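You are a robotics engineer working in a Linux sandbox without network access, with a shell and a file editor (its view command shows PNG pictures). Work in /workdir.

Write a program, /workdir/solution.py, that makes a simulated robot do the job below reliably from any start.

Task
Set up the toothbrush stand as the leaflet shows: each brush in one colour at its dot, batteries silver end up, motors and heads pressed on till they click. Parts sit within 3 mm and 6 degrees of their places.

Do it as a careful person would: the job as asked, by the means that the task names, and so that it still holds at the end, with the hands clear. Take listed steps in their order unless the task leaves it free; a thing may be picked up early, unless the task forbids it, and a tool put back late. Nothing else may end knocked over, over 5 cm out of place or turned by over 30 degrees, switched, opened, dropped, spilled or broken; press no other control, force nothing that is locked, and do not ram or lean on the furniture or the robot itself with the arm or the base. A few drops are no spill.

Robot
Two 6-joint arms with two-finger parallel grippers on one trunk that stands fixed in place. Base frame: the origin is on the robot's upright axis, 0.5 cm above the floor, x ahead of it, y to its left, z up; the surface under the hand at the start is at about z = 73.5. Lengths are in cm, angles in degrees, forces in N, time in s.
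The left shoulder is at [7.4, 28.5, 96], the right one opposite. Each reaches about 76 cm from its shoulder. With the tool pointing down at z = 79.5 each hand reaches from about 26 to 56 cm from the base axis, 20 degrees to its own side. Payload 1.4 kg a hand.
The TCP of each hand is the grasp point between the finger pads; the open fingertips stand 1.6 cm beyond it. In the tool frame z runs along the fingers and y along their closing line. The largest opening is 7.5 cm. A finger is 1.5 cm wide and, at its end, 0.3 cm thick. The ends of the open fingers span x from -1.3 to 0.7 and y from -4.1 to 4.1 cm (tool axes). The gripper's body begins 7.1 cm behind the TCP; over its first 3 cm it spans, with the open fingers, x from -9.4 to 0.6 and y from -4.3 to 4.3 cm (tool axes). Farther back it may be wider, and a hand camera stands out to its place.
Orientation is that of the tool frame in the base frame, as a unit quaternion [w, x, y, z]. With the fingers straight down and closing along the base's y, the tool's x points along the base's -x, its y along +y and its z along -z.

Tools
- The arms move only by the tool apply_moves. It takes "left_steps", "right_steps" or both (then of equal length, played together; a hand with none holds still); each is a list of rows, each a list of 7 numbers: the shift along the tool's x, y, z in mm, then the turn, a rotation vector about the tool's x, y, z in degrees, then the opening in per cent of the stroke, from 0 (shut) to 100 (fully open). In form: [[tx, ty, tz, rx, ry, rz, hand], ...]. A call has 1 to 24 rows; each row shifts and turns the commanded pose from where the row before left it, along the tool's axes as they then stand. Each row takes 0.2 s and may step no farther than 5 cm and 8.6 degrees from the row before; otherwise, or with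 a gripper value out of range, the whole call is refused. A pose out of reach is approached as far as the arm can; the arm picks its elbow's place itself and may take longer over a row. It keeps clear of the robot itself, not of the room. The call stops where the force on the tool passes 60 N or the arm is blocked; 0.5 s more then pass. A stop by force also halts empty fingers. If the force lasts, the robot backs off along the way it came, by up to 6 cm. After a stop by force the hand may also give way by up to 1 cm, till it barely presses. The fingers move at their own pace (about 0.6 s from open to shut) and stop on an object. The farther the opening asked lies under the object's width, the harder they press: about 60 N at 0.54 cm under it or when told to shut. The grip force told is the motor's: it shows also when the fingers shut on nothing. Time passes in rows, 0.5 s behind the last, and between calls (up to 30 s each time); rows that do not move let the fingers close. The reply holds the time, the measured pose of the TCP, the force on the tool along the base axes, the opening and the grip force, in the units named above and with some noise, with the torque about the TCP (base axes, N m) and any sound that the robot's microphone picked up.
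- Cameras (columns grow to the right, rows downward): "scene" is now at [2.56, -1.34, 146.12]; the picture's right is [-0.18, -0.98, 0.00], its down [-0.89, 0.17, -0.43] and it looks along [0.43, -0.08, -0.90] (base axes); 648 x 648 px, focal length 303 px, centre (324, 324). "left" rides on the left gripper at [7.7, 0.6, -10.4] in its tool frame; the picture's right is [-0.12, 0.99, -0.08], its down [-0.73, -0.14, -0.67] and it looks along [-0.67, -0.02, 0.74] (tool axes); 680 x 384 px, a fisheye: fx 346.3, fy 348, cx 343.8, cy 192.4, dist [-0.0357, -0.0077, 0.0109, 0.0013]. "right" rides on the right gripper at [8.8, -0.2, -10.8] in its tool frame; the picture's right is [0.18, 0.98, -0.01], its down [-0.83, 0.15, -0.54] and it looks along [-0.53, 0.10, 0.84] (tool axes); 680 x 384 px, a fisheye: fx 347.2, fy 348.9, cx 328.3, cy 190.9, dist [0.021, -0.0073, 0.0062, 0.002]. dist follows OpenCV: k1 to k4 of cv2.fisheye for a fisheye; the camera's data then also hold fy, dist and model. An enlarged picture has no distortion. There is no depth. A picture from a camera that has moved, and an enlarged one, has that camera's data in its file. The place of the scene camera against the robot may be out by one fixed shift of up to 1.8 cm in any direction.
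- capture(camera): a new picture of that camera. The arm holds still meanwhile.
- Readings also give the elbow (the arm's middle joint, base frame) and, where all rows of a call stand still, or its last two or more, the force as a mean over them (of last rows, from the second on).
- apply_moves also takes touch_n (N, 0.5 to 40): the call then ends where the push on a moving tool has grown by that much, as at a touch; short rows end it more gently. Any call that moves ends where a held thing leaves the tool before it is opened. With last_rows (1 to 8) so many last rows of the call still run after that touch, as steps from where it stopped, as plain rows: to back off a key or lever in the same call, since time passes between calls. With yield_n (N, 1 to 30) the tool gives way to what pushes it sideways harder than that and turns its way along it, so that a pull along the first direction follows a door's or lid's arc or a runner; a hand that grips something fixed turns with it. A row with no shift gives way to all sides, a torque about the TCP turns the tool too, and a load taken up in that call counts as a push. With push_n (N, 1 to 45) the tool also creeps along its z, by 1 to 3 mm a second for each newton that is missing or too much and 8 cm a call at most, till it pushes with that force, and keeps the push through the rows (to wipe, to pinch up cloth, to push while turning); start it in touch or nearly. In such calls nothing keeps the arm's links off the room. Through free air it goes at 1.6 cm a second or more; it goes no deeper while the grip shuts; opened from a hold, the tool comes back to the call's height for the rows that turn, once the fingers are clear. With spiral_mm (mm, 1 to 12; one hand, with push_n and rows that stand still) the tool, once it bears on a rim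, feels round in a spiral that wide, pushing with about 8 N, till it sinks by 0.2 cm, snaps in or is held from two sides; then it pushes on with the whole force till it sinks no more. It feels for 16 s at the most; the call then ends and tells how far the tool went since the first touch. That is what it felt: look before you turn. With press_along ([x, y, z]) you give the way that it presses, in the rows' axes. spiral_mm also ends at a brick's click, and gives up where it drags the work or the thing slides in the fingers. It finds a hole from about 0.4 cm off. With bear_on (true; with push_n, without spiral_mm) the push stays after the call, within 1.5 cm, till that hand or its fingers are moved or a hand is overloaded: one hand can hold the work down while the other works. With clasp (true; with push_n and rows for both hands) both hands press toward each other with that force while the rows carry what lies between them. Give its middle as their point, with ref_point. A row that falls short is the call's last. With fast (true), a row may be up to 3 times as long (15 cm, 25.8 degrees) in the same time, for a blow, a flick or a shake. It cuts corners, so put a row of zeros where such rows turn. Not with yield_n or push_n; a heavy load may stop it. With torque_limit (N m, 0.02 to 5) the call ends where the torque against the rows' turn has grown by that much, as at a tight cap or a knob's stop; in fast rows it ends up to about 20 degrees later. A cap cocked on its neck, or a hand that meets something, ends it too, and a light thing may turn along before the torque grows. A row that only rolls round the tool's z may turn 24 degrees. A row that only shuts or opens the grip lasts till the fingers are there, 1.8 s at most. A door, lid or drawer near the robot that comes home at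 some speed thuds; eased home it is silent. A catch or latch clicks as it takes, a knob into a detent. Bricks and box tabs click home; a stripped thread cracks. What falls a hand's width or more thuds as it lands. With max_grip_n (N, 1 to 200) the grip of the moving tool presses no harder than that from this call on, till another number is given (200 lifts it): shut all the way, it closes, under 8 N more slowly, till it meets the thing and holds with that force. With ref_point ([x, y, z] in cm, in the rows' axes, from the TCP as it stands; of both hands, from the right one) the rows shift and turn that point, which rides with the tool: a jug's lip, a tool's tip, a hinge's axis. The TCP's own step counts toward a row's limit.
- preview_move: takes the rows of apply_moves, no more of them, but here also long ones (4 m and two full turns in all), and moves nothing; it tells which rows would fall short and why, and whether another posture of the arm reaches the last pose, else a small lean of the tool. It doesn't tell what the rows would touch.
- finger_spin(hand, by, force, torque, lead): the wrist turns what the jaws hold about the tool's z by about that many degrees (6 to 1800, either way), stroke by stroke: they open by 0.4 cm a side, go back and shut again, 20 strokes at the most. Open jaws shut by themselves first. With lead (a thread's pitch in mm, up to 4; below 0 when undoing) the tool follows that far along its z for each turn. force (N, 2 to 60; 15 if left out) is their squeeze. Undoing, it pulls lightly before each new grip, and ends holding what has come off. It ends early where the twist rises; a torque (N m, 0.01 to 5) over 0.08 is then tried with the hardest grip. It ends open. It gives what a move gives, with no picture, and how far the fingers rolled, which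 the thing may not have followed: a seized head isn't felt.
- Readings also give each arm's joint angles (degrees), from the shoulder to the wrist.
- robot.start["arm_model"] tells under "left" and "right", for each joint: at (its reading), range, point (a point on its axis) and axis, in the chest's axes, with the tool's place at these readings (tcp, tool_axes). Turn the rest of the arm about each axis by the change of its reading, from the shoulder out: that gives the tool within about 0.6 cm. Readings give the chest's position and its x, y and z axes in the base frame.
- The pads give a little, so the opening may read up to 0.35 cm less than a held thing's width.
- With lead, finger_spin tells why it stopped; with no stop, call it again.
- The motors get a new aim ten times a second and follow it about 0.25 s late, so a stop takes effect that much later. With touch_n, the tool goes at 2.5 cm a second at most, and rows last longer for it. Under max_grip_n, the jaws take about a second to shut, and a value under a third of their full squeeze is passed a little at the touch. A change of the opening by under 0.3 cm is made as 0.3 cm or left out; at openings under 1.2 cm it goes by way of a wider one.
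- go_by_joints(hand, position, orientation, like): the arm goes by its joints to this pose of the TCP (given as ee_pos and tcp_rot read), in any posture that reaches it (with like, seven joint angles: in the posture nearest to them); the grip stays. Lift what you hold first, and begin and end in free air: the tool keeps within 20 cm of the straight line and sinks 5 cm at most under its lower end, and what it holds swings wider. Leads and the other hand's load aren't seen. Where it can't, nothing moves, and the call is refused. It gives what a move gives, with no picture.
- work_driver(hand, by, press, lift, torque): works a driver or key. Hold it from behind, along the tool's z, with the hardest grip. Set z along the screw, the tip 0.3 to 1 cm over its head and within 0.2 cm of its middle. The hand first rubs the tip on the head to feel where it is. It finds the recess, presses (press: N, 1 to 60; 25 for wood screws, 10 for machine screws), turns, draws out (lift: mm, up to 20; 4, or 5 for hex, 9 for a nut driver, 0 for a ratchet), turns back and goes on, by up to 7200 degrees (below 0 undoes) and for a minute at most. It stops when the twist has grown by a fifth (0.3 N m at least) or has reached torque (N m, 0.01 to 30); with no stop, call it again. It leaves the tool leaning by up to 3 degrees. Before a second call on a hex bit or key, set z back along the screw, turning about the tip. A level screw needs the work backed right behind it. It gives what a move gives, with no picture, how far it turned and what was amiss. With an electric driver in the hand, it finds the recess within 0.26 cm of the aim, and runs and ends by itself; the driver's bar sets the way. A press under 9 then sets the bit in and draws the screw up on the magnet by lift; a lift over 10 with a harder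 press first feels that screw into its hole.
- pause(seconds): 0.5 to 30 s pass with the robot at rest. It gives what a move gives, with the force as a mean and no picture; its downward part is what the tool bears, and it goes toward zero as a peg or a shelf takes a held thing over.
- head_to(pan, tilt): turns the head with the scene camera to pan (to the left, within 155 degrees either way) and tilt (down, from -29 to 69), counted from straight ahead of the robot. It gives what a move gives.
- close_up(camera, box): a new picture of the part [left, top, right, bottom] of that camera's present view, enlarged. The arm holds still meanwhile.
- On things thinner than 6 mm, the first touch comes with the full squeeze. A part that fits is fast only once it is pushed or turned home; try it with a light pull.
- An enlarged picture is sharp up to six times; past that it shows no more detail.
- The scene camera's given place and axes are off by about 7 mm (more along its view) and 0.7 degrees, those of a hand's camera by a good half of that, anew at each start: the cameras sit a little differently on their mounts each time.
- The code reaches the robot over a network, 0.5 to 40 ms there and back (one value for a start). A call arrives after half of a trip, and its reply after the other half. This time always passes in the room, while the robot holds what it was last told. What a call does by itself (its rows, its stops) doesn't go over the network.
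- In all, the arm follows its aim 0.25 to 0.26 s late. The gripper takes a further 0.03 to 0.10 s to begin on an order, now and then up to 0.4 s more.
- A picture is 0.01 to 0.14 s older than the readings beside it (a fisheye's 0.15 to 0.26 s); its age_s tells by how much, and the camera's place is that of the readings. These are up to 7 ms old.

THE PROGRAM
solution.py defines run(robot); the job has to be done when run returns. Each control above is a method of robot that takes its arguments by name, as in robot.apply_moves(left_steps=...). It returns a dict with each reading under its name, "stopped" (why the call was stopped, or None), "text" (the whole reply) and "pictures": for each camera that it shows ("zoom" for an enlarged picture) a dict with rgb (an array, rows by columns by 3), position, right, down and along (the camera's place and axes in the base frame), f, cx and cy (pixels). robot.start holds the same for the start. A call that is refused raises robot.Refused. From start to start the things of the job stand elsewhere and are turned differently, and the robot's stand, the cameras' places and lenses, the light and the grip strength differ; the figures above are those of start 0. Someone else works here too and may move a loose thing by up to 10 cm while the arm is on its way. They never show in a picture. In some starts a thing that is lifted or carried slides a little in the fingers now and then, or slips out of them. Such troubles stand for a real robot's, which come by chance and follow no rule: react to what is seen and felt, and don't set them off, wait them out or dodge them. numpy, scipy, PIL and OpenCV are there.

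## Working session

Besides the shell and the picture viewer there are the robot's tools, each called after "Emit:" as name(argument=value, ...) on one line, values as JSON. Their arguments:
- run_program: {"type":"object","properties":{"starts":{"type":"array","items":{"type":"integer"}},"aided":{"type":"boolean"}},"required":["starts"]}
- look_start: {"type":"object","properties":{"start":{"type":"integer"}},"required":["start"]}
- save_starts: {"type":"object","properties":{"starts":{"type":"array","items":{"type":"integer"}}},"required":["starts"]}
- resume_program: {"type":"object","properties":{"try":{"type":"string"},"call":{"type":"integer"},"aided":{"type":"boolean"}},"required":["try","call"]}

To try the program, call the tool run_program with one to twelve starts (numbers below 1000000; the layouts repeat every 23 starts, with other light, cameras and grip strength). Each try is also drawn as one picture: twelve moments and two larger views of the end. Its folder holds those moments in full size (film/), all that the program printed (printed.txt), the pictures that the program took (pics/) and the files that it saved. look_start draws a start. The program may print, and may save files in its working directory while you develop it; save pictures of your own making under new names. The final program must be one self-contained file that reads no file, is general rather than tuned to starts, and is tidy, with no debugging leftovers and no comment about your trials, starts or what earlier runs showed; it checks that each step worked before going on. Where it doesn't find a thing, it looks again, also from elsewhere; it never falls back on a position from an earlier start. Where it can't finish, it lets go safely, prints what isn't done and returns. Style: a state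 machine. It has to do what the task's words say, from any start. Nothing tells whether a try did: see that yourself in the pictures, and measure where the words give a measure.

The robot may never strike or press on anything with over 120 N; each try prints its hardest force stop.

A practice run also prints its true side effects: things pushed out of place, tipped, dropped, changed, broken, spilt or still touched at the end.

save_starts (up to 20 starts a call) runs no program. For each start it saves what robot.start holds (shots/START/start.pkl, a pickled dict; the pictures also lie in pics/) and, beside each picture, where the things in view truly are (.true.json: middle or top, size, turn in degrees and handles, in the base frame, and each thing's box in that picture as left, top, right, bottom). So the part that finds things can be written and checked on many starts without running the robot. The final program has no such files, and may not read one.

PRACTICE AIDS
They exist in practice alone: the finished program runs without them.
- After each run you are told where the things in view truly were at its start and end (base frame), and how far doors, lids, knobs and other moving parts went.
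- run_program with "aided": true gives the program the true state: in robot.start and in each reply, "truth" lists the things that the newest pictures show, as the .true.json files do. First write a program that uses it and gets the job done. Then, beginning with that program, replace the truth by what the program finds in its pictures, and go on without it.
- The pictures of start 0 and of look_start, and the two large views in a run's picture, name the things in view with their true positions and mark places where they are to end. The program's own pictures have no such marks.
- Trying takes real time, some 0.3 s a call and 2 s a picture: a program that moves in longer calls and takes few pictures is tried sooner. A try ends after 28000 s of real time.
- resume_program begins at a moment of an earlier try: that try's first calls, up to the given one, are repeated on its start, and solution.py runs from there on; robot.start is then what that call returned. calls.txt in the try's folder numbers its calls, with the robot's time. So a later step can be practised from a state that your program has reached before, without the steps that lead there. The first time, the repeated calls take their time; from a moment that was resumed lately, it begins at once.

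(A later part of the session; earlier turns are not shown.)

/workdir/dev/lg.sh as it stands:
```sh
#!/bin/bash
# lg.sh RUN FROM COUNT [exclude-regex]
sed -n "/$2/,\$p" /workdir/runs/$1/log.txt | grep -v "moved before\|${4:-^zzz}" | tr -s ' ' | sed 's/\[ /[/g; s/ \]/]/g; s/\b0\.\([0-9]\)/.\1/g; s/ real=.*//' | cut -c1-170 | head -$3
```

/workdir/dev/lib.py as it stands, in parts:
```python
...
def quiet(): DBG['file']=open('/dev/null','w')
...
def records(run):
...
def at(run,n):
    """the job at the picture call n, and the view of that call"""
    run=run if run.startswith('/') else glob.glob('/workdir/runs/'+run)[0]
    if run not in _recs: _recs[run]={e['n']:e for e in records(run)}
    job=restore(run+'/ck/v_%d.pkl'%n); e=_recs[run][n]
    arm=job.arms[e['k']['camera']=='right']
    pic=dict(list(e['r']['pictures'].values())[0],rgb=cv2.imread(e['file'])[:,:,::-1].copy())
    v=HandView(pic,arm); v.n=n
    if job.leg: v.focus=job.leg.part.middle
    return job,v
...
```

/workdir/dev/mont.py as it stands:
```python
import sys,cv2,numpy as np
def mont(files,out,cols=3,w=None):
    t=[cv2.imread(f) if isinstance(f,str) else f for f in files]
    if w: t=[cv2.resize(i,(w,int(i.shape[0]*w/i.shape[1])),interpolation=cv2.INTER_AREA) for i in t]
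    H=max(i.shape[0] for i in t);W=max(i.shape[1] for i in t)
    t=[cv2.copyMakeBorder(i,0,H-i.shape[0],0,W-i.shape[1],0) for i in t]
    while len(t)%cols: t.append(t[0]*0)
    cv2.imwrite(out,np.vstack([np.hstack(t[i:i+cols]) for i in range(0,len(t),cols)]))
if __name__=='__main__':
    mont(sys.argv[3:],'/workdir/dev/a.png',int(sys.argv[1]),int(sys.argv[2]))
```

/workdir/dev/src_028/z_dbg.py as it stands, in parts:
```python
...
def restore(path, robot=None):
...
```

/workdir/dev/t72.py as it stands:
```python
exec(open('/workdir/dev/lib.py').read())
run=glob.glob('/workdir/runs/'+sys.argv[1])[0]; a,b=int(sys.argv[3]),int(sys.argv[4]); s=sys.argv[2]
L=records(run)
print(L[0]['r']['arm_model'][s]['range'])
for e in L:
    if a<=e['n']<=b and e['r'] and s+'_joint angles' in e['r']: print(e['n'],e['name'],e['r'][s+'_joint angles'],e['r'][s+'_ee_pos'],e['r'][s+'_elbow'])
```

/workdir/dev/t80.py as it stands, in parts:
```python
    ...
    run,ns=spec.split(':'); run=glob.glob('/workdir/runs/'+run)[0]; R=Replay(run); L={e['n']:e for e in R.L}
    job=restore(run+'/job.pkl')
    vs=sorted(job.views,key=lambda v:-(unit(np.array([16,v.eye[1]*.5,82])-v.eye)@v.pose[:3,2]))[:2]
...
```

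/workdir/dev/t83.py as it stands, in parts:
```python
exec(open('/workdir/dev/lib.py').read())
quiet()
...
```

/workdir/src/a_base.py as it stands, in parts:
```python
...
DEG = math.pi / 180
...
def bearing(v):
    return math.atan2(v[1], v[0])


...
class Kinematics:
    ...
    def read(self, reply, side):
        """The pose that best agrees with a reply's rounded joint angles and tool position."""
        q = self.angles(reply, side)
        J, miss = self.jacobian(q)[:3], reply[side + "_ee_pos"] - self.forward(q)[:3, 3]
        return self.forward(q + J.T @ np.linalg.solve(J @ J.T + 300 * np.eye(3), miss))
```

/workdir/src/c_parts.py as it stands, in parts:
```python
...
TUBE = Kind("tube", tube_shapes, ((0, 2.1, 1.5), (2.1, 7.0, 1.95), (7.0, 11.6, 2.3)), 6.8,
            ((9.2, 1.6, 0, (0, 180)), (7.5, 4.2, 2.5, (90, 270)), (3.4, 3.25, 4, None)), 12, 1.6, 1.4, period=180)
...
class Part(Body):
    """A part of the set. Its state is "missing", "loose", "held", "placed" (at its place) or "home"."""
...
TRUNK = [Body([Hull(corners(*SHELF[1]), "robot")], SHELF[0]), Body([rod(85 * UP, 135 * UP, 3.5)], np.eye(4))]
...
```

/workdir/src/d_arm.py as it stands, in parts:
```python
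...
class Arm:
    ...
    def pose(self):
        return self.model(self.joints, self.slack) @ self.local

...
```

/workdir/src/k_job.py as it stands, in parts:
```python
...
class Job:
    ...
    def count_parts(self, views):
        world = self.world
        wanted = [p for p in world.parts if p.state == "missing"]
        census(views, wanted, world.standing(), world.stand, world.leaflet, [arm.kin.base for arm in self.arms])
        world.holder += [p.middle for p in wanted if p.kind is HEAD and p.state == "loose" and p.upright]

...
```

```bash
cd /workdir && dev/lg.sh 031_start66 '^\[603\] == ALIGN' 400 'creep\|stand \(left\|right\)\|held\|base\|==' | cut -c1-100 | head -64; python3 dev/t72.py 031_start66 left 615 624 | tail -n +2
```

```text
[609] poise 5 [3, 4] [.01 -.01] 1.01 fold 63.59
[611] poised [.07 .07] .96 tilt [-1.15 .2]
[612] poise 1 [3, 4] [.02 0.] .97 fold 63.58
[614] poised [.06 .05] .97 tilt [-1.1 .27]
[616] poise 2 [3, 4] [0. 0.] .98 fold 63.61
[618] poised [-.04 -.06] .96 tilt [-.8 .59]
[619] dipped [-.04 -.02 .61] 1.99 [1.47 -.02 0.]
[620] dipped [-.04 0. .56] 2.76 [.07 -.01 .01]
[621] dipped [.09 -.01 .5] 3.18 [.37 -.48 .17]
[622] dipped [.22 -0. .48] 3.66 [.21 -.31 .09]
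[624] seen at [.29 -.01 -.07] False
[625] dipped [.36 .02 -.58] -1.85 [-.35 -.04 .09]
[626] dipped [.38 -.06 -.32] -2.28 [-.38 .03 .02]
[627] dipped [.44 -.15 -.01] -2.31 [-.42 -.01 -0.]
[633] poise 5 [3, 4] [.03 -.02] .31 fold 64.04
[635] poised [-.05 .08] .24 tilt [-.48 -.14]
[636] dipped [.06 .07 -.4] -1.69 [-.09 .02 .01]
[637] dipped [.15 0. -.06] -1.77 [-.48 0. -.01]
[640] poise 3 [3, 4] [-.01 -.03] .55 fold 64.08
[642] poised [-.1 -.13] .58 tilt [-.6 .67]
[643] poise 1 [3, 4] [-0. -.03] .60 fold 64.06
[645] poised [-.04 -.05] .58 tilt [-.78 .53]
[646] dipped [-.07 -.07 .67] 2.00 [.93 .06 -.05]
[647] dipped [-.06 -.06 .63] 2.86 [.07 -.02 -.01]
[648] dipped [.03 -.06 .56] 3.52 [.21 -.2 -.01]
[649] dipped [.07 -.03 .53] 3.88 [.42 -.64 .55]
[651] seen at [.04 -.06 -.11] False
[652] dipped [.14 -.06 -.6] -1.89 [-.38 -.06 .03]
[653] dipped [.25 -.16 -.1] -2.02 [-.7 .02 .02]
[659] watch 2 .75 .73 42.00
[668] poise 6 [3, 4] [.04 .01] .73 fold 63.79
[670] poised [-.01 -.06] .78 tilt [-.53 1.26]
[675] poise 5 [3, 4] [-.01 -.04] .78 fold 63.79
[677] poised [-.01 -.05] .78 tilt [-.53 1.24]
[678] dipped [-.03 -.12 .63] 2.01 [1.19 -.03 .08]
[679] dipped [-.05 -.14 .59] 2.86 [.02 .05 -.07]
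[680] dipped [-.06 -.14 .53] 3.52 [.15 -.13 .1]
[681] dipped [-.05 -.15 .52] 3.93 [.33 -.53 .45]
[683] seen at [.04 -.14 -.03] False
[684] dipped [.08 -.12 -.54] -1.82 [-.33 -.07 .14]
[685] dipped [.18 -.22 -.17] -2.07 [-.5 -.02 -.02]
[687] dipped [.12 -.32 .21] -1.77 [-.98 -.1 .08]
[691] poise 4 [3, 4] [0. .02] .85 fold 63.99
[693] poised [-.01 -.01] .78 tilt [-.58 .71]
[694] dipped [-.01 .07 .69] 1.97 [1.24 -.03 -.05]
[695] dipped [-.01 -.01 .64] 2.85 [.08 -.03 -.12]
[696] dipped [-.02 -.09 .58] 3.56 [.18 -.18 .04]
[697] dipped [0. -.2 .57] 4.05 [.31 -.51 .29]
[699] seen at [0. .03 -.16] False
[700] dipped [.06 -.09 -.65] -1.98 [-.36 -.09 -.01]
[701] dipped [.21 -.23 .04] -1.93 [-.95 0. .03]
[706] poise 4 [3, 4] [-0. .03] .65 fold 63.16
[708] poised [-.01 -.01] .67 tilt [-.8 1.16]
[709] dipped [.17 -.17 .69] 1.99 [1.06 -.01 .02]
[710] dipped [.17 -.16 .62] 2.60 [.34 -.42 .36]
[711] dipped [.17 -.16 .59] 3.14 [.32 -.48 .41]
[713] seen at [.24 -.3 -.02] False
[714] dipped [.27 -.33 -.53] -1.73 [-.41 .02 .03]
[715] dipped [.32 -.45 -.17] -1.96 [-.5 .01 0.]
[721] watch 2 .75 .73 32.00
[726] poise 2 [3, 4] [.02 -.03] 1.06 fold 63.17
[728] poised [.13 .18] 1.01 tilt [-.96 -.33]
[730] poise 2 [3, 4] [-.01 -.02] 1.00 fold 63.17
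[732] poised [-.05 -.02] 1.02 tilt [-.47 .23]
615 apply_moves [38.4, 40.0, 0.0, 77.3, 52.0, 87.6, 2.3] [39.61, 2.21, 85.93] [20.79, 18.19, 116.19]
616 apply_moves [38.4, 39.9, 0.0, 77.3, 52.0, 87.3, 2.3] [39.58, 2.17, 85.94] [20.79, 18.19, 116.19]
619 apply_moves [38.4, 41.4, 0.0, 77.3, 52.0, 87.4, 2.3] [39.38, 2.34, 84.89] [21.21, 17.9, 115.82]
620 apply_moves [38.4, 41.5, 0.0, 77.3, 52.0, 87.4, 2.3] [39.39, 2.37, 84.85] [21.31, 17.9, 115.83]
621 apply_moves [38.4, 41.8, 0.0, 76.8, 52.2, 87.6, 2.3] [39.52, 2.34, 84.77] [21.41, 17.8, 115.72]
622 apply_moves [38.5, 42.0, 0.0, 76.5, 52.3, 88.1, 2.3] [39.63, 2.33, 84.74] [21.41, 17.69, 115.6]
```

```bash
cd /workdir && dev/lg.sh 031_start66 '^\[603\] == ALIGN' 400 | grep base | head -24 | tr '\n' ';'; python3 dev/mont.py 2 850 runs/031_start66/ov/65[01].jpg runs/031_start66/ov/69[89].jpg
```

```text
[610] base [-.02 .02 .05] 156 176;[611] base [-0. -.02 .01] 144 155;[613] base [-.02 .03 .06] 155 176;[614] base [-.01 -.02 .01] 144 155;[617] base [-.02 .02 .05] 156 177;[618] base [-.01 -.02 .01] 144 155;[623] base [-.23 -0. -.07] 68 103;[624] base [-.14 -0. -.05] 35 96;[634] base [-.11 .03 .07] 101 114;[635] base [-.11 -0. .01] 155 161;[641] base [-.1 .03 .07] 117 126;[642] base [-.11 0. .01] 153 159;[644] base [-.11 .04 .08] 138 148;[645] base [-.11 -0. .01] 148 158;[650] base [-.22 -.04 -0.] 84 101;[651] base [-.2 .01 0.] 46 96;[660] base [-.12 0. .05] 152 174;[661] base [-.12 .01 0.] 118 126;[669] base [-.14 .03 .07] 159 172;[670] base [-.08 -.01 .01] 129 144;[676] base [-.14 .02 .07] 159 170;[677] base [-.08 -.01 .01] 130 145;[682] base [-.12 -.01 .04] 95 101;[683] base [-.05 0. -0.] 78 85;
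```

View /workdir/dev/a.png

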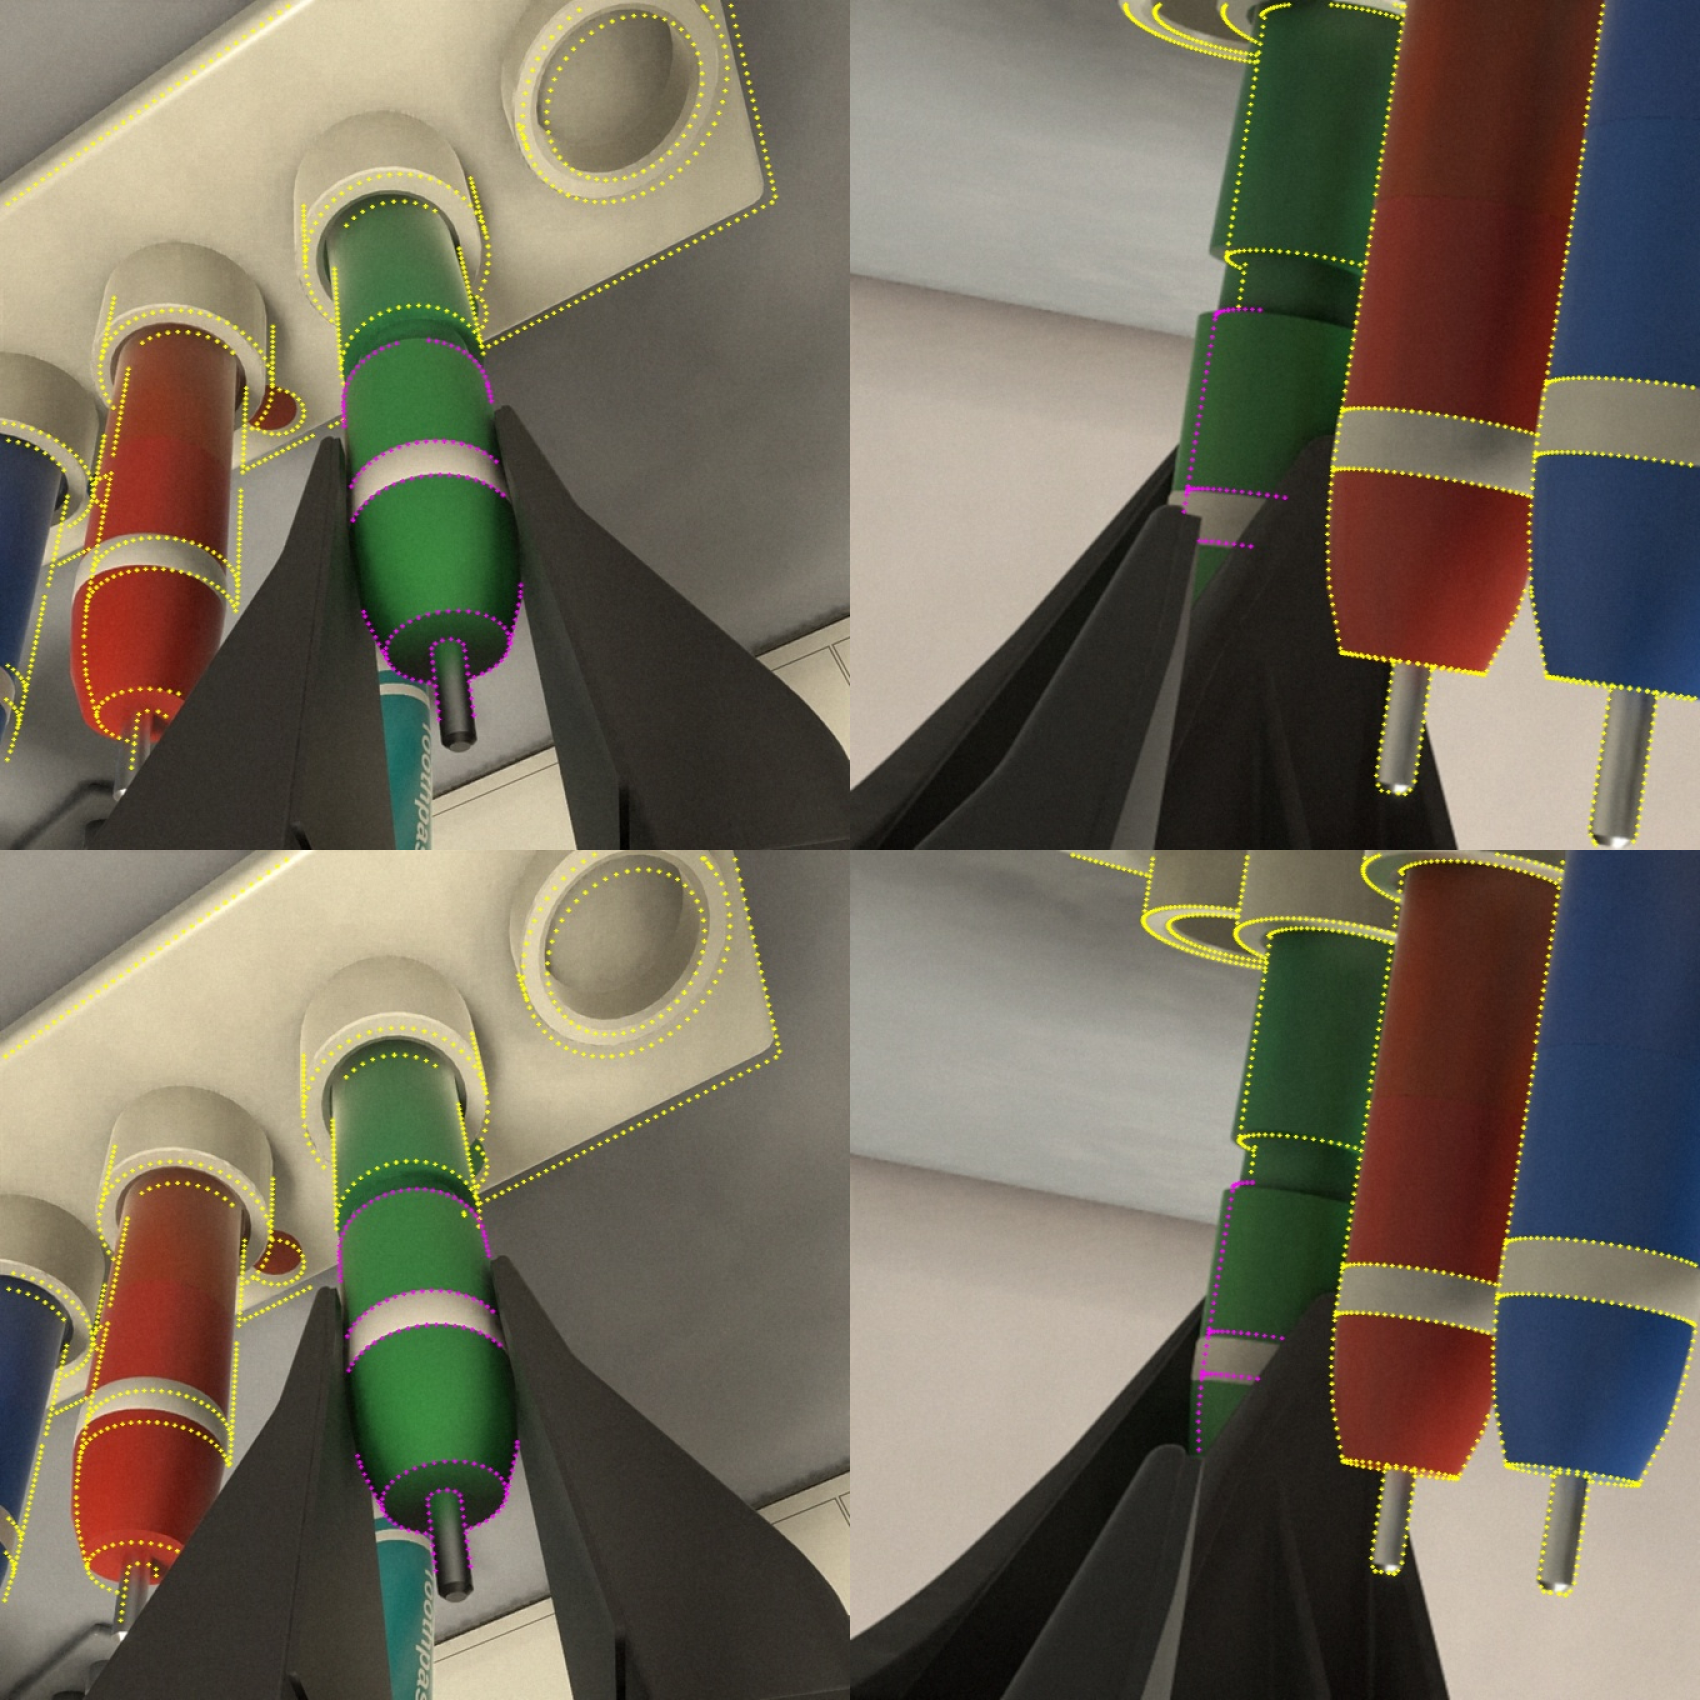

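```bash
cd /workdir && grep -c "creases=True" src/c_parts.py && cat > dev/t84.py <<'E'
exec(open('/workdir/dev/lib.py').read())
quiet()
for run in sorted(sum((glob.glob('/workdir/runs/'+a) for a in sys.argv[1:]),[])):
    job=restore(run+'/job.pkl'); w=job.world
    old=next(p for p in w.parts if p.kind is TUBE); new=Part(TUBE,'teal'); w.parts[w.parts.index(old)]=new
    for v in job.views: v.robot=[*TRUNK,v.robot[-1]]
    job.count_parts(job.views)
    t=[t for e in records(run)[:50] for t in (e['r'] or {}).get('truth') or [] if 'tube' in t['name'] and 'centre' in t][0]
    f=lambda p: (np.round(p.middle-t['centre'],1),round((bearing(p.pose[:3,0])/DEG-t['yaw']+90)%180-90)) if p.state!='missing' else None
    print(run[-12:],f(old),f(new))
E
python3 dev/t84.py '029*' '031*' && python3 dev/build.py
```

```text
1
/029_start29 (array([0.3, 0.6, 0.1]), -2) (array([0.3, 0.6, 0.1]), -2)
/029_start31 (array([-1.2,  0.6,  0.2]), 1) (array([-1.2,  0.6,  0.2]), 1)
/029_start32 (array([-0.2,  0.1,  0. ]), -1) (array([-0.2,  0.1,  0. ]), -1)
/029_start35 (array([0.1, 1. , 0.1]), -3) (array([0.1, 1. , 0.1]), -3)
/029_start43 (array([-0.4,  0.5, -0.1]), -44) (array([-0.4,  0.6, -0.1]), -56)
/029_start47 (array([-0.1, -0.4, -0. ]), -4) (array([-0. , -0.4, -0. ]), -4)
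/029_start51 (array([0.4, 1. , 0.1]), -1) (array([0.4, 1. , 0.1]), -1)
/029_start69 (array([-0.4, -0.3, -0. ]), -5) (array([-0.4, -0.2,  0. ]), -4)
031_start161 (array([-0.2, -0.3,  0.1]), 1) (array([-0.1, -0.3,  0.1]), 1)
/031_start28 (array([ 0.5,  0.9, -0.1]), 2) (array([ 0.5,  0.9, -0.1]), 1)
031_start322 (array([-0.3, -0.4, -0. ]), -3) (array([-0.4, -0.4, -0. ]), -2)
031_start391 (array([-0.3, -0.2,  0.1]), -4) (array([-0.3, -0.2,  0.1]), -2)
/031_start54 (array([-1.2,  0.7,  0.2]), -1) (array([-1.2,  0.7,  0.2]), -1)
/031_start58 (array([0. , 0.9, 0.2]), 3) (array([0. , 0.9, 0.2]), 2)
/031_start66 (array([-0.3,  0.5, -0.2]), -15) (array([-0.3,  0.5, -0.2]), -15)
/031_start74 (array([ 0.1,  0.8, -0.1]), 2) (array([ 0.1,  0.8, -0.1]), 2)
2896 lines
```

Emit:
run_program(starts=[322,391,575,253,45,50,53,63], aided=true)

```text
start 322: the program ran to its end; ended at 1237 s after 873 calls; force stops 0; side effects: none; picture: runs/033_start322/film.png
truly, at the start (base frame, cm): toothbrush stand middle [33.8, -5.4, 75.6], turned -109.0 degrees; blue brush handle middle [47.5, 28.9, 77.1], turned 120.0 degrees; battery middle [38.3, -50.2, 76.0], turned -131.0 degrees; red brush handle middle [52.0, 5.9, 77.1], turned 112.0 degrees; green brush handle middle [41.7, -16.5, 77.1], turned -5.0 degrees; battery middle [47.4, -22.7, 76.0], turned 65.0 degrees; yellow rinsing beaker middle [43.5, -8.9, 77.8], turned -58.0 degrees; teal toothpaste tube middle [17.2, -40.7, 79.3], turned 78.0 degrees; blue brush motor middle [38.6, 14.8, 74.9], turned -135.0 degrees; blue brush head middle [46.2, -37.3, 77.5], turned -124.0 degrees; red brush motor middle [49.2, 15.0, 74.9], turned 119.0 degrees; red brush head middle [44.5, -41.7, 77.5], turned -100.0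 degrees; green brush motor middle [54.8, 34.0, 74.9], turned -144.0 degrees; green brush head middle [40.9, -43.4, 77.5], turned -117.0 degrees; spares holder middle [42.3, -39.0, 74.6], turned -120.0 degrees
truly, at the end (base frame, cm): toothbrush stand middle [33.8, -5.4, 75.6], turned -109.0 degrees; blue brush handle middle [35.4, -1.3, 78.7], turned 71.0 degrees; battery middle [31.8, -12.0, 81.0], turned -104.0 degrees; red brush handle middle [33.7, -6.6, 78.7], turned 115.0 degrees; battery middle [35.4, -1.2, 81.0], turned 114.0 degrees; green brush handle middle [31.9, -12.0, 78.7], turned 4.0 degrees; yellow rinsing beaker middle [37.5, 5.1, 79.4], turned -65.0 degrees; teal toothpaste tube middle [30.2, -17.0, 80.9], turned 70.0 degrees; blue brush motor middle [35.4, -1.3, 84.9], turned 143.0 degrees; blue brush head middle [35.3, -1.2, 90.0], turned -110.0 degrees; red brush motor middle [33.7, -6.6, 84.9], turned 14.0 degrees; red brush head middle [33.5, -6.6, 90.0], turned -109.0 degrees; green brush motor middle [31.9, -12.0, 84.9], turned 26.0 degrees; green brush head middle [31.8, -11.9, 90.0], turned -108.0 degrees; spares holder middle [42.3, -39.0, 74.6], turned -120.0 degrees
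The stand is set up.

start 391: the program ran to its end; ended at 1372 s after 950 calls; force stops 0; side effects: none; picture: runs/033_start391/film.png
truly, at the start (base frame, cm): toothbrush stand middle [33.8, -5.4, 75.6], turned -109.0 degrees; blue brush handle middle [47.5, 28.9, 77.1], turned 120.0 degrees; battery middle [38.3, -50.2, 76.0], turned -131.0 degrees; red brush handle middle [52.0, 5.9, 77.1], turned 112.0 degrees; battery middle [18.4, -17.0, 76.0], turned 155.0 degrees; green brush handle middle [41.7, -16.5, 77.1], turned -5.0 degrees; battery middle [47.4, -22.7, 76.0], turned 65.0 degrees; yellow rinsing beaker middle [43.5, -8.9, 77.8], turned -58.0 degrees; teal toothpaste tube middle [17.2, -40.7, 79.3], turned 78.0 degrees; blue brush motor middle [38.6, 14.8, 74.9], turned -135.0 degrees; blue brush head middle [46.2, -37.3, 77.5], turned -124.0 degrees; red brush motor middle [49.2, 15.0, 74.9], turned 119.0 degrees; red brush head middle [44.5, -41.7, 77.5], turned -100.0 degrees; green brush motor middle [54.8, 34.0, 74.9], turned -144.0 degrees; green brush head middle [40.9, -43.4, 77.5], turned -117.0 degrees; spares holder middle [42.3, -39.0, 74.6], turned -120.0 degrees
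truly, at the end (base frame, cm): toothbrush stand middle [33.8, -5.3, 75.6], turned -109.0 degrees; blue brush handle middle [35.4, -1.2, 78.7], turned 71.0 degrees; battery middle [31.8, -11.9, 81.0], turned -98.0 degrees; red brush handle middle [33.6, -6.6, 78.7], turned 101.0 degrees; battery middle [35.5, -1.2, 81.0], turned 117.0 degrees; green brush handle middle [31.8, -11.9, 78.7], turned 3.0 degrees; yellow rinsing beaker middle [37.6, 5.2, 79.4], turned -110.0 degrees; teal toothpaste tube middle [30.2, -17.1, 80.9], turned 69.0 degrees; blue brush motor middle [35.4, -1.2, 84.9], turned 40.0 degrees; blue brush head middle [35.3, -1.2, 90.0], turned -109.0 degrees; red brush motor middle [33.6, -6.6, 84.9], turned 19.0 degrees; red brush head middle [33.5, -6.5, 90.0], turned -108.0 degrees; green brush motor middle [31.8, -11.9, 84.9], turned 12.0 degrees; green brush head middle [31.8, -11.8, 90.0], turned -108.0 degrees; spares holder middle [42.3, -39.0, 74.6], turned -120.0 degrees
approach: the beaker isn't where it was
The stand is set up.

start 575: the program ran to its end; ended at 1284 s after 934 calls; force stops 0; side effects: none; picture: runs/033_start575/film.png
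truly, at the start (base frame, cm): toothbrush stand middle [33.8, -5.4, 75.6], turned -109.0 degrees; blue brush handle middle [47.5, 28.9, 77.1], turned 120.0 degrees; battery middle [38.3, -50.2, 76.0], turned -131.0 degrees; red brush handle middle [52.0, 5.9, 77.1], turned 112.0 degrees; battery middle [18.4, -17.0, 76.0], turned 155.0 degrees; green brush handle middle [41.7, -16.5, 77.1], turned -5.0 degrees; battery middle [47.4, -22.7, 76.0], turned 65.0 degrees; yellow rinsing beaker middle [43.5, -8.9, 77.8], turned -58.0 degrees; teal toothpaste tube middle [17.2, -40.7, 79.3], turned 79.0 degrees; blue brush motor middle [38.6, 14.8, 74.9], turned -135.0 degrees; blue brush head middle [46.2, -37.3, 77.5], turned -124.0 degrees; red brush motor middle [49.2, 15.0, 74.9], turned 119.0 degrees; red brush head middle [44.5, -41.7, 77.5], turned -100.0 degrees; green brush motor middle [54.8, 34.0, 74.9], turned -144.0 degrees; green brush head middle [40.9, -43.4, 77.5], turned -117.0 degrees; spares holder middle [42.3, -39.0, 74.6], turned -120.0 degrees
truly, at the end (base frame, cm): toothbrush stand middle [33.8, -5.4, 75.6], turned -109.0 degrees; blue brush handle middle [35.5, -1.3, 78.7], turned 71.0 degrees; battery middle [31.9, -12.0, 81.0], turned -100.0 degrees; red brush handle middle [33.6, -6.6, 78.7], turned 113.0 degrees; battery middle [35.5, -1.3, 81.0], turned 116.0 degrees; green brush handle middle [31.9, -12.0, 78.7], turned 5.0 degrees; yellow rinsing beaker middle [37.5, 5.1, 79.4], turned -68.0 degrees; teal toothpaste tube middle [30.2, -17.1, 80.9], turned 72.0 degrees; blue brush motor middle [35.5, -1.3, 84.9], turned 157.0 degrees; blue brush head middle [35.3, -1.2, 90.0], turned -110.0 degrees; red brush motor middle [33.6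, -6.6, 84.9], turned 34.0 degrees; red brush head middle [33.5, -6.6, 90.0], turned -110.0 degrees; green brush motor middle [31.9, -12.0, 84.9], turned 25.0 degrees; green brush head middle [31.8, -11.9, 90.0], turned -109.0 degrees; spares holder middle [42.3, -39.0, 74.6], turned -120.0 degrees
The stand is set up.

start 253: the program ran to its end; ended at 1251 s after 894 calls; force stops 0; side effects: none; picture: runs/033_start253/film.png
truly, at the start (base frame, cm): toothbrush stand middle [34.9, -6.0, 75.6], turned -118.0 degrees; blue brush handle middle [47.5, 28.9, 77.1], turned 120.0 degrees; battery middle [38.3, -50.2, 76.0], turned -131.0 degrees; red brush handle middle [42.7, -8.7, 77.1], turned 112.0 degrees; battery middle [18.4, -17.0, 76.0], turned 155.0 degrees; green brush handle middle [52.9, 5.7, 77.1], turned -2.0 degrees; battery middle [47.4, -22.7, 76.0], turned 65.0 degrees; yellow rinsing beaker middle [23.0, -41.7, 76.2], turned -92.0 degrees; teal toothpaste tube middle [43.9, -16.6, 79.3], turned 63.0 degrees; blue brush motor middle [38.6, 14.8, 74.9], turned -135.0 degrees; blue brush head middle [46.2, -37.3, 77.5], turned -124.0 degrees; red brush motor middle [49.2, 15.0, 74.9], turned 119.0 degrees; red brush head middle [44.5, -41.7, 77.5], turned -100.0 degrees; green brush motor middle [54.8, 34.0, 74.9], turned -144.0 degrees; green brush head middle [40.9, -43.4, 77.5], turned -117.0 degrees; spares holder middle [42.3, -39.0, 74.6], turned -120.0 degrees
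truly, at the end (base frame, cm): toothbrush stand middle [34.9, -6.0, 75.6], turned -118.0 degrees; blue brush handle middle [37.2, -2.2, 78.7], turned 71.0 degrees; battery middle [31.8, -12.2, 81.0], turned -85.0 degrees; red brush handle middle [34.5, -7.2, 78.7], turned 91.0 degrees; battery middle [34.5, -7.2, 81.0], turned -43.0 degrees; green brush handle middle [31.8, -12.2, 78.7], turned -38.0 degrees; yellow rinsing beaker middle [40.3, 3.8, 79.4], turned -52.0 degrees; teal toothpaste tube middle [29.2, -16.9, 80.9], turned 60.0 degrees; blue brush motor middle [37.2, -2.2, 84.9], turned -22.0 degrees; blue brush head middle [37.0, -2.1, 90.0], turned -118.0 degrees; red brush motor middle [34.5, -7.2, 84.9], turned 35.0 degrees; red brush head middle [34.3, -7.1, 90.0], turned -118.0 degrees; green brush motor middle [31.8, -12.2, 84.9], turned 28.0 degrees; green brush head middle [31.7, -12.1, 90.0], turned -118.0 degrees; spares holder middle [42.3, -39.0, 74.6], turned -120.0 degrees
The stand is set up.

start 45: the program ran to its end; ended at 729 s after 285 calls; force stops 0; side effects: none; picture: runs/033_start45/film.png
truly, at the start (base frame, cm): toothbrush stand middle [35.5, 20.4, 75.4], turned -37.0 degrees; blue brush handle middle [0.5, 56.7, 76.8], turned -36.0 degrees; battery middle [27.1, 17.1, 75.8], turned 14.0 degrees; red brush handle middle [34.5, -9.3, 76.8], turned -91.0 degrees; battery middle [41.7, 26.4, 75.8], turned -96.0 degrees; green brush handle middle [46.5, 23.0, 76.8], turned -82.0 degrees; battery middle [64.6, -8.9, 75.8], turned -64.0 degrees; yellow rinsing beaker middle [33.7, 59.4, 77.5], turned -155.0 degrees; teal toothpaste tube middle [70.3, 11.2, 78.9], turned -153.0 degrees; blue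 brush motor middle [19.3, 59.5, 74.6], turned 4.0 degrees; blue brush head middle [56.5, -0.2, 77.2], turned -63.0 degrees; red brush motor middle [38.3, 40.0, 74.6], turned -97.0 degrees; red brush head middle [56.8, 3.0, 77.2], turned -87.0 degrees; green brush motor middle [20.0, 47.9, 74.6], turned 10.0 degrees; green brush head middle [61.2, -1.0, 77.2], turned -66.0 degrees; bathroom door lever middle [51.8, -62.5, 101.4], turned to -0.0 degrees (shut 0.0, open 40.0)
truly, at the end (base frame, cm): toothbrush stand middle [35.5, 20.4, 75.4], turned -37.0 degrees; blue brush handle middle [0.5, 56.7, 76.8], turned -36.0 degrees; battery middle [27.1, 17.1, 75.8], turned 14.0 degrees; red brush handle middle [36.6, 19.9, 78.3], turned -65.0 degrees; battery middle [41.7, 26.4, 75.8], turned -96.0 degrees; green brush handle middle [40.9, 16.6, 78.3], turned -79.0 degrees; battery middle [64.6, -8.9, 75.8], turned -64.0 degrees; yellow rinsing beaker middle [33.7, 59.4, 77.5], turned -155.0 degrees; teal toothpaste tube middle [70.3, 11.2, 78.9], turned -153.0 degrees; blue brush motor middle [19.3, 59.5, 74.6], turned 4.0 degrees; blue brush head middle [56.5, -0.2, 77.2], turned -63.0 degrees; red brush motor middle [38.3, 40.0, 74.6], turned -97.0 degrees; red brush head middle [56.8, 3.0, 77.2], turned -87.0 degrees; green brush motor middle [20.0, 47.9, 74.6], turned 10.0 degrees; green brush head middle [61.2, -1.0, 77.2], turned -66.0 degrees; toothbrush leaflet middle [58.5, 42.3, 87.6], turned -53.0 degrees
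truly, parts that move: bathroom door lever turns from 0 (shut) to 40 (open) degrees: -0 at the start, -0 to -0 on the way, -0 at the end
approach: stopped in row 8 (left hand): the arm was blocked; the commanded pose is now the measured one
approach: stopped in row 8 (left hand): the arm was blocked; the commanded pose is now the measured one
approach: stopped in row 5 (left hand): the arm was blocked; the commanded pose is now the measured one
approach: stopped in row 7 (left hand): the arm was blocked; the commanded pose is now the measured one
recover: stopped in row 5 (left hand): the arm was blocked; the commanded pose is now the measured one
approach: stopped in row 6 (left hand): the arm was blocked (hand on something outside); the commanded pose is now the measured one
approach: stopped in row 6 (left hand): the arm was blocked; the commanded pose is now the measured one
approach: stopped in row 6 (left hand): the arm was blocked; the commanded pose is now the measured one
approach: stopped in row 6 (left hand): the arm was blocked; the commanded pose is now the measured one
approach: stopped in row 5 (left hand): the arm was blocked; the commanded pose is now the measured one
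approach: stopped in row 6 (left hand): the arm was blocked; the commanded pose is now the measured one
approach: stopped in row 5 (left hand): the arm was blocked; the commanded pose is now the measured one
approach: stopped in row 6 (left hand): the arm was blocked (hand on something outside); the commanded pose is now the measured one
approach: stopped in row 6 (left hand): the arm was blocked; the commanded pose is now the measured one
approach: stopped in row 6 (left hand): the arm was blocked; the commanded pose is now the measured one
approach: stopped in row 6 (left hand): the arm was blocked; the commanded pose is now the measured one
approach: stopped in row 6 (left hand): the arm was blocked (forearm on something outside); the commanded pose is now the measured one
approach: stopped in row 6 (left hand): the arm was blocked; the commanded pose is now the measured one
approach: stopped in row 6 (left hand): the arm was blocked (forearm on something outside); the commanded pose is now the measured one
approach: stopped in row 6 (left hand): the arm was blocked (forearm on something outside); the commanded pose is now the measured one
approach: stopped in row 5 (left hand): the arm was blocked (hand on something outside); the commanded pose is now the measured one
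Not done: blue handle, blue motor, blue head, red motor, red head, green motor, green head, battery, battery, battery, tube, beaker

start 50: the program ran to its end; ended at 1416 s after 977 calls; force stops 0; side effects: none; picture: runs/033_start50/film.png
truly, at the start (base frame, cm): toothbrush stand middle [31.2, 13.1, 75.0], turned -99.0 degrees; blue brush handle middle [20.5, 41.9, 76.4], turned 134.0 degrees; battery middle [46.4, -5.6, 75.4], turned -179.0 degrees; red brush handle middle [42.2, 38.4, 76.4], turned -39.0 degrees; battery middle [51.9, -2.9, 75.4], turned 155.0 degrees; green brush handle middle [18.9, 35.8, 76.4], turned 157.0 degrees; battery middle [56.2, -13.3, 75.4], turned -108.0 degrees; yellow rinsing beaker middle [34.8, -9.0, 77.1], turned -114.0 degrees; teal toothpaste tube middle [31.7, -29.9, 78.5], turned -8.0 degrees; blue brush motor middle [52.0, 47.9, 74.3], turned 29.0 degrees; blue brush head middle [46.8, -10.0, 76.8], turned -52.0 degrees; red brush motor middle [38.4, 52.7, 74.3], turned 156.0 degrees; red brush head middle [49.9, -13.7, 76.8], turned -81.0 degrees; green brush motor middle [38.6, 32.1, 74.3], turned 13.0 degrees; green brush head middle [51.5, -17.9, 76.8], turned -44.0 degrees; spares holder middle [46.1, -16.4, 74.1], turned -71.0 degrees
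truly, at the end (base frame, cm): toothbrush stand middle [31.2, 13.2, 75.0], turned -99.0 degrees; blue brush handle middle [32.1, 17.3, 78.0], turned 124.0 degrees; battery middle [31.3, 12.0, 80.1], turned -172.0 degrees; red brush handle middle [31.3, 12.0, 78.0], turned -45.0 degrees; battery middle [32.1, 17.4, 80.1], turned 168.0 degrees; green brush handle middle [30.4, 6.7, 78.0], turned 38.0 degrees; yellow rinsing beaker middle [33.1, 23.5, 78.6], turned -32.0 degrees; teal toothpaste tube middle [29.5, 1.7, 80.0], turned 81.0 degrees; blue brush motor middle [32.1, 17.3, 83.8], turned -155.0 degrees; blue brush head middle [32.0, 17.3, 88.7], turned -98.0 degrees; red brush motor middle [31.3, 12.0, 83.8], turned -38.0 degrees; red brush head middle [31.1, 12.0, 88.7], turned -99.0 degrees; green brush motor middle [30.4, 6.7, 83.8], turned 134.0 degrees; green brush head middle [30.2, 6.7, 88.7], turned -99.0 degrees; spares holder middle [46.1, -16.4, 74.1], turned -71.0 degrees; toothbrush leaflet middle [66.6, 20.2, 87.2], turned -93.0 degrees
approach: the blue motor isn't where it was
The stand is set up.

start 53: the program ran to its end; ended at 1417 s after 976 calls; force stops 0; side effects: none; picture: runs/033_start53/film.png
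truly, at the start (base frame, cm): toothbrush stand middle [30.5, 5.4, 76.6], turned -85.0 degrees; blue brush handle middle [48.3, 40.5, 78.0], turned -43.0 degrees; battery middle [50.0, -9.4, 77.0], turned -9.0 degrees; red brush handle middle [40.9, 49.6, 78.0], turned 33.0 degrees; battery middle [32.7, -17.1, 77.0], turned 163.0 degrees; green brush handle middle [44.1, 7.4, 78.0], turned -143.0 degrees; battery middle [38.3, -23.1, 77.0], turned 172.0 degrees; yellow rinsing beaker middle [33.2, -26.2, 78.7], turned -136.0 degrees; teal toothpaste tube middle [42.9, 2.4, 80.1], turned 154.0 degrees; blue brush motor middle [33.4, 47.3, 75.9], turned 115.0 degrees; blue brush head middle [50.5, -19.0, 78.4], turned -70.0 degrees; red brush motor middle [19.6, 32.4, 75.9], turned -145.0 degrees; red brush head middle [50.4, -22.9, 78.4], turned -101.0 degrees; green brush motor middle [37.8, 28.4, 75.9], turned -128.0 degrees; green brush head middle [48.4, -16.9, 78.4], turned -75.0 degrees; toothbrush leaflet middle [61.3, 16.0, 88.3], turned -84.0 degrees
truly, at the end (base frame, cm): toothbrush stand middle [30.5, 5.4, 76.6], turned -85.0 degrees; blue brush handle middle [30.3, 9.8, 79.5], turned -64.0 degrees; red brush handle middle [30.8, 4.3, 79.5], turned 15.0 degrees; battery middle [30.8, 4.2, 81.7], turned -180.0 degrees; green brush handle middle [31.3, -1.1, 79.5], turned 142.0 degrees; battery middle [30.2, 9.7, 81.7], turned 160.0 degrees; yellow rinsing beaker middle [29.8, 16.1, 80.2], turned 15.0 degrees; teal toothpaste tube middle [31.7, -6.2, 81.6], turned 93.0 degrees; blue brush motor middle [30.3, 9.8, 85.4], turned 138.0 degrees; blue brush head middle [30.2, 9.7, 90.4], turned -85.0 degrees; red brush motor middle [30.8, 4.3, 85.4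], turned -25.0 degrees; red brush head middle [30.7, 4.3, 90.4], turned -85.0 degrees; green brush motor middle [31.3, -1.1, 85.4], turned 2.0 degrees; green brush head middle [31.2, -1.1, 90.4], turned -85.0 degrees; spares holder middle [48.8, -20.9, 75.6], turned -75.0 degrees; toothbrush leaflet middle [61.4, 16.1, 88.3], turned -85.0 degrees
The stand is set up.

start 63: the program ran to its end; ended at 1397 s after 994 calls; force stops 0; side effects: none; picture: runs/033_start63/film.png
truly, at the start (base frame, cm): toothbrush stand middle [46.9, -22.0, 75.7], turned -100.0 degrees; blue brush handle middle [32.1, -53.7, 77.1], turned -62.0 degrees; battery middle [35.6, -17.0, 76.1], turned -83.0 degrees; red brush handle middle [34.9, -4.4, 77.1], turned -152.0 degrees; battery middle [36.8, -25.2, 76.1], turned -95.0 degrees; green brush handle middle [56.6, 9.0, 77.1], turned 166.0 degrees; battery middle [55.2, -65.6, 76.1], turned 102.0 degrees; yellow rinsing beaker middle [34.9, -44.3, 77.8], turned -47.0 degrees; teal toothpaste tube middle [56.8, -15.0, 79.2], turned -38.0 degrees; blue brush motor middle [65.8, 0.4, 75.0], turned -81.0 degrees; blue brush head middle [51.6, -46.9, 77.5], turned -85.0 degrees; red brush motor middle [59.3, 0.4, 75.0], turned -73.0 degrees; red brush head middle [52.4, -43.5, 77.5], turned -88.0 degrees; green brush motor middle [65.1, 11.9, 75.0], turned 180.0 degrees; green brush head middle [54.1, -50.8, 77.5], turned -104.0 degrees; spares holder middle [50.8, -47.9, 74.8], turned -89.0 degrees
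truly, at the end (base frame, cm): toothbrush stand middle [46.9, -22.0, 75.7], turned -100.0 degrees; blue brush handle middle [47.8, -17.9, 78.6], turned -3.0 degrees; battery middle [46.0, -28.6, 80.8], turned -101.0 degrees; red brush handle middle [46.9, -23.2, 78.6], turned -159.0 degrees; battery middle [46.8, -23.2, 80.8], turned -84.0 degrees; green brush handle middle [46.0, -28.6, 78.6], turned 125.0 degrees; yellow rinsing beaker middle [48.9, -11.5, 79.3], turned 33.0 degrees; teal toothpaste tube middle [45.1, -33.5, 80.7], turned 79.0 degrees; blue brush motor middle [47.8, -17.9, 84.5], turned 7.0 degrees; blue brush head middle [47.7, -17.9, 89.4], turned -100.0 degrees; red brush motor middle [46.9, -23.2, 84.5], turned -178.0 degrees; red brush head middle [46.8, -23.2, 89.4], turned -99.0 degrees; green brush motor middle [46.0, -28.6, 84.5], turned 8.0 degrees; green brush head middle [45.8, -28.5, 89.4], turned -101.0 degrees; spares holder middle [50.8, -47.9, 74.8], turned -89.0 degrees
The stand is set up.
```

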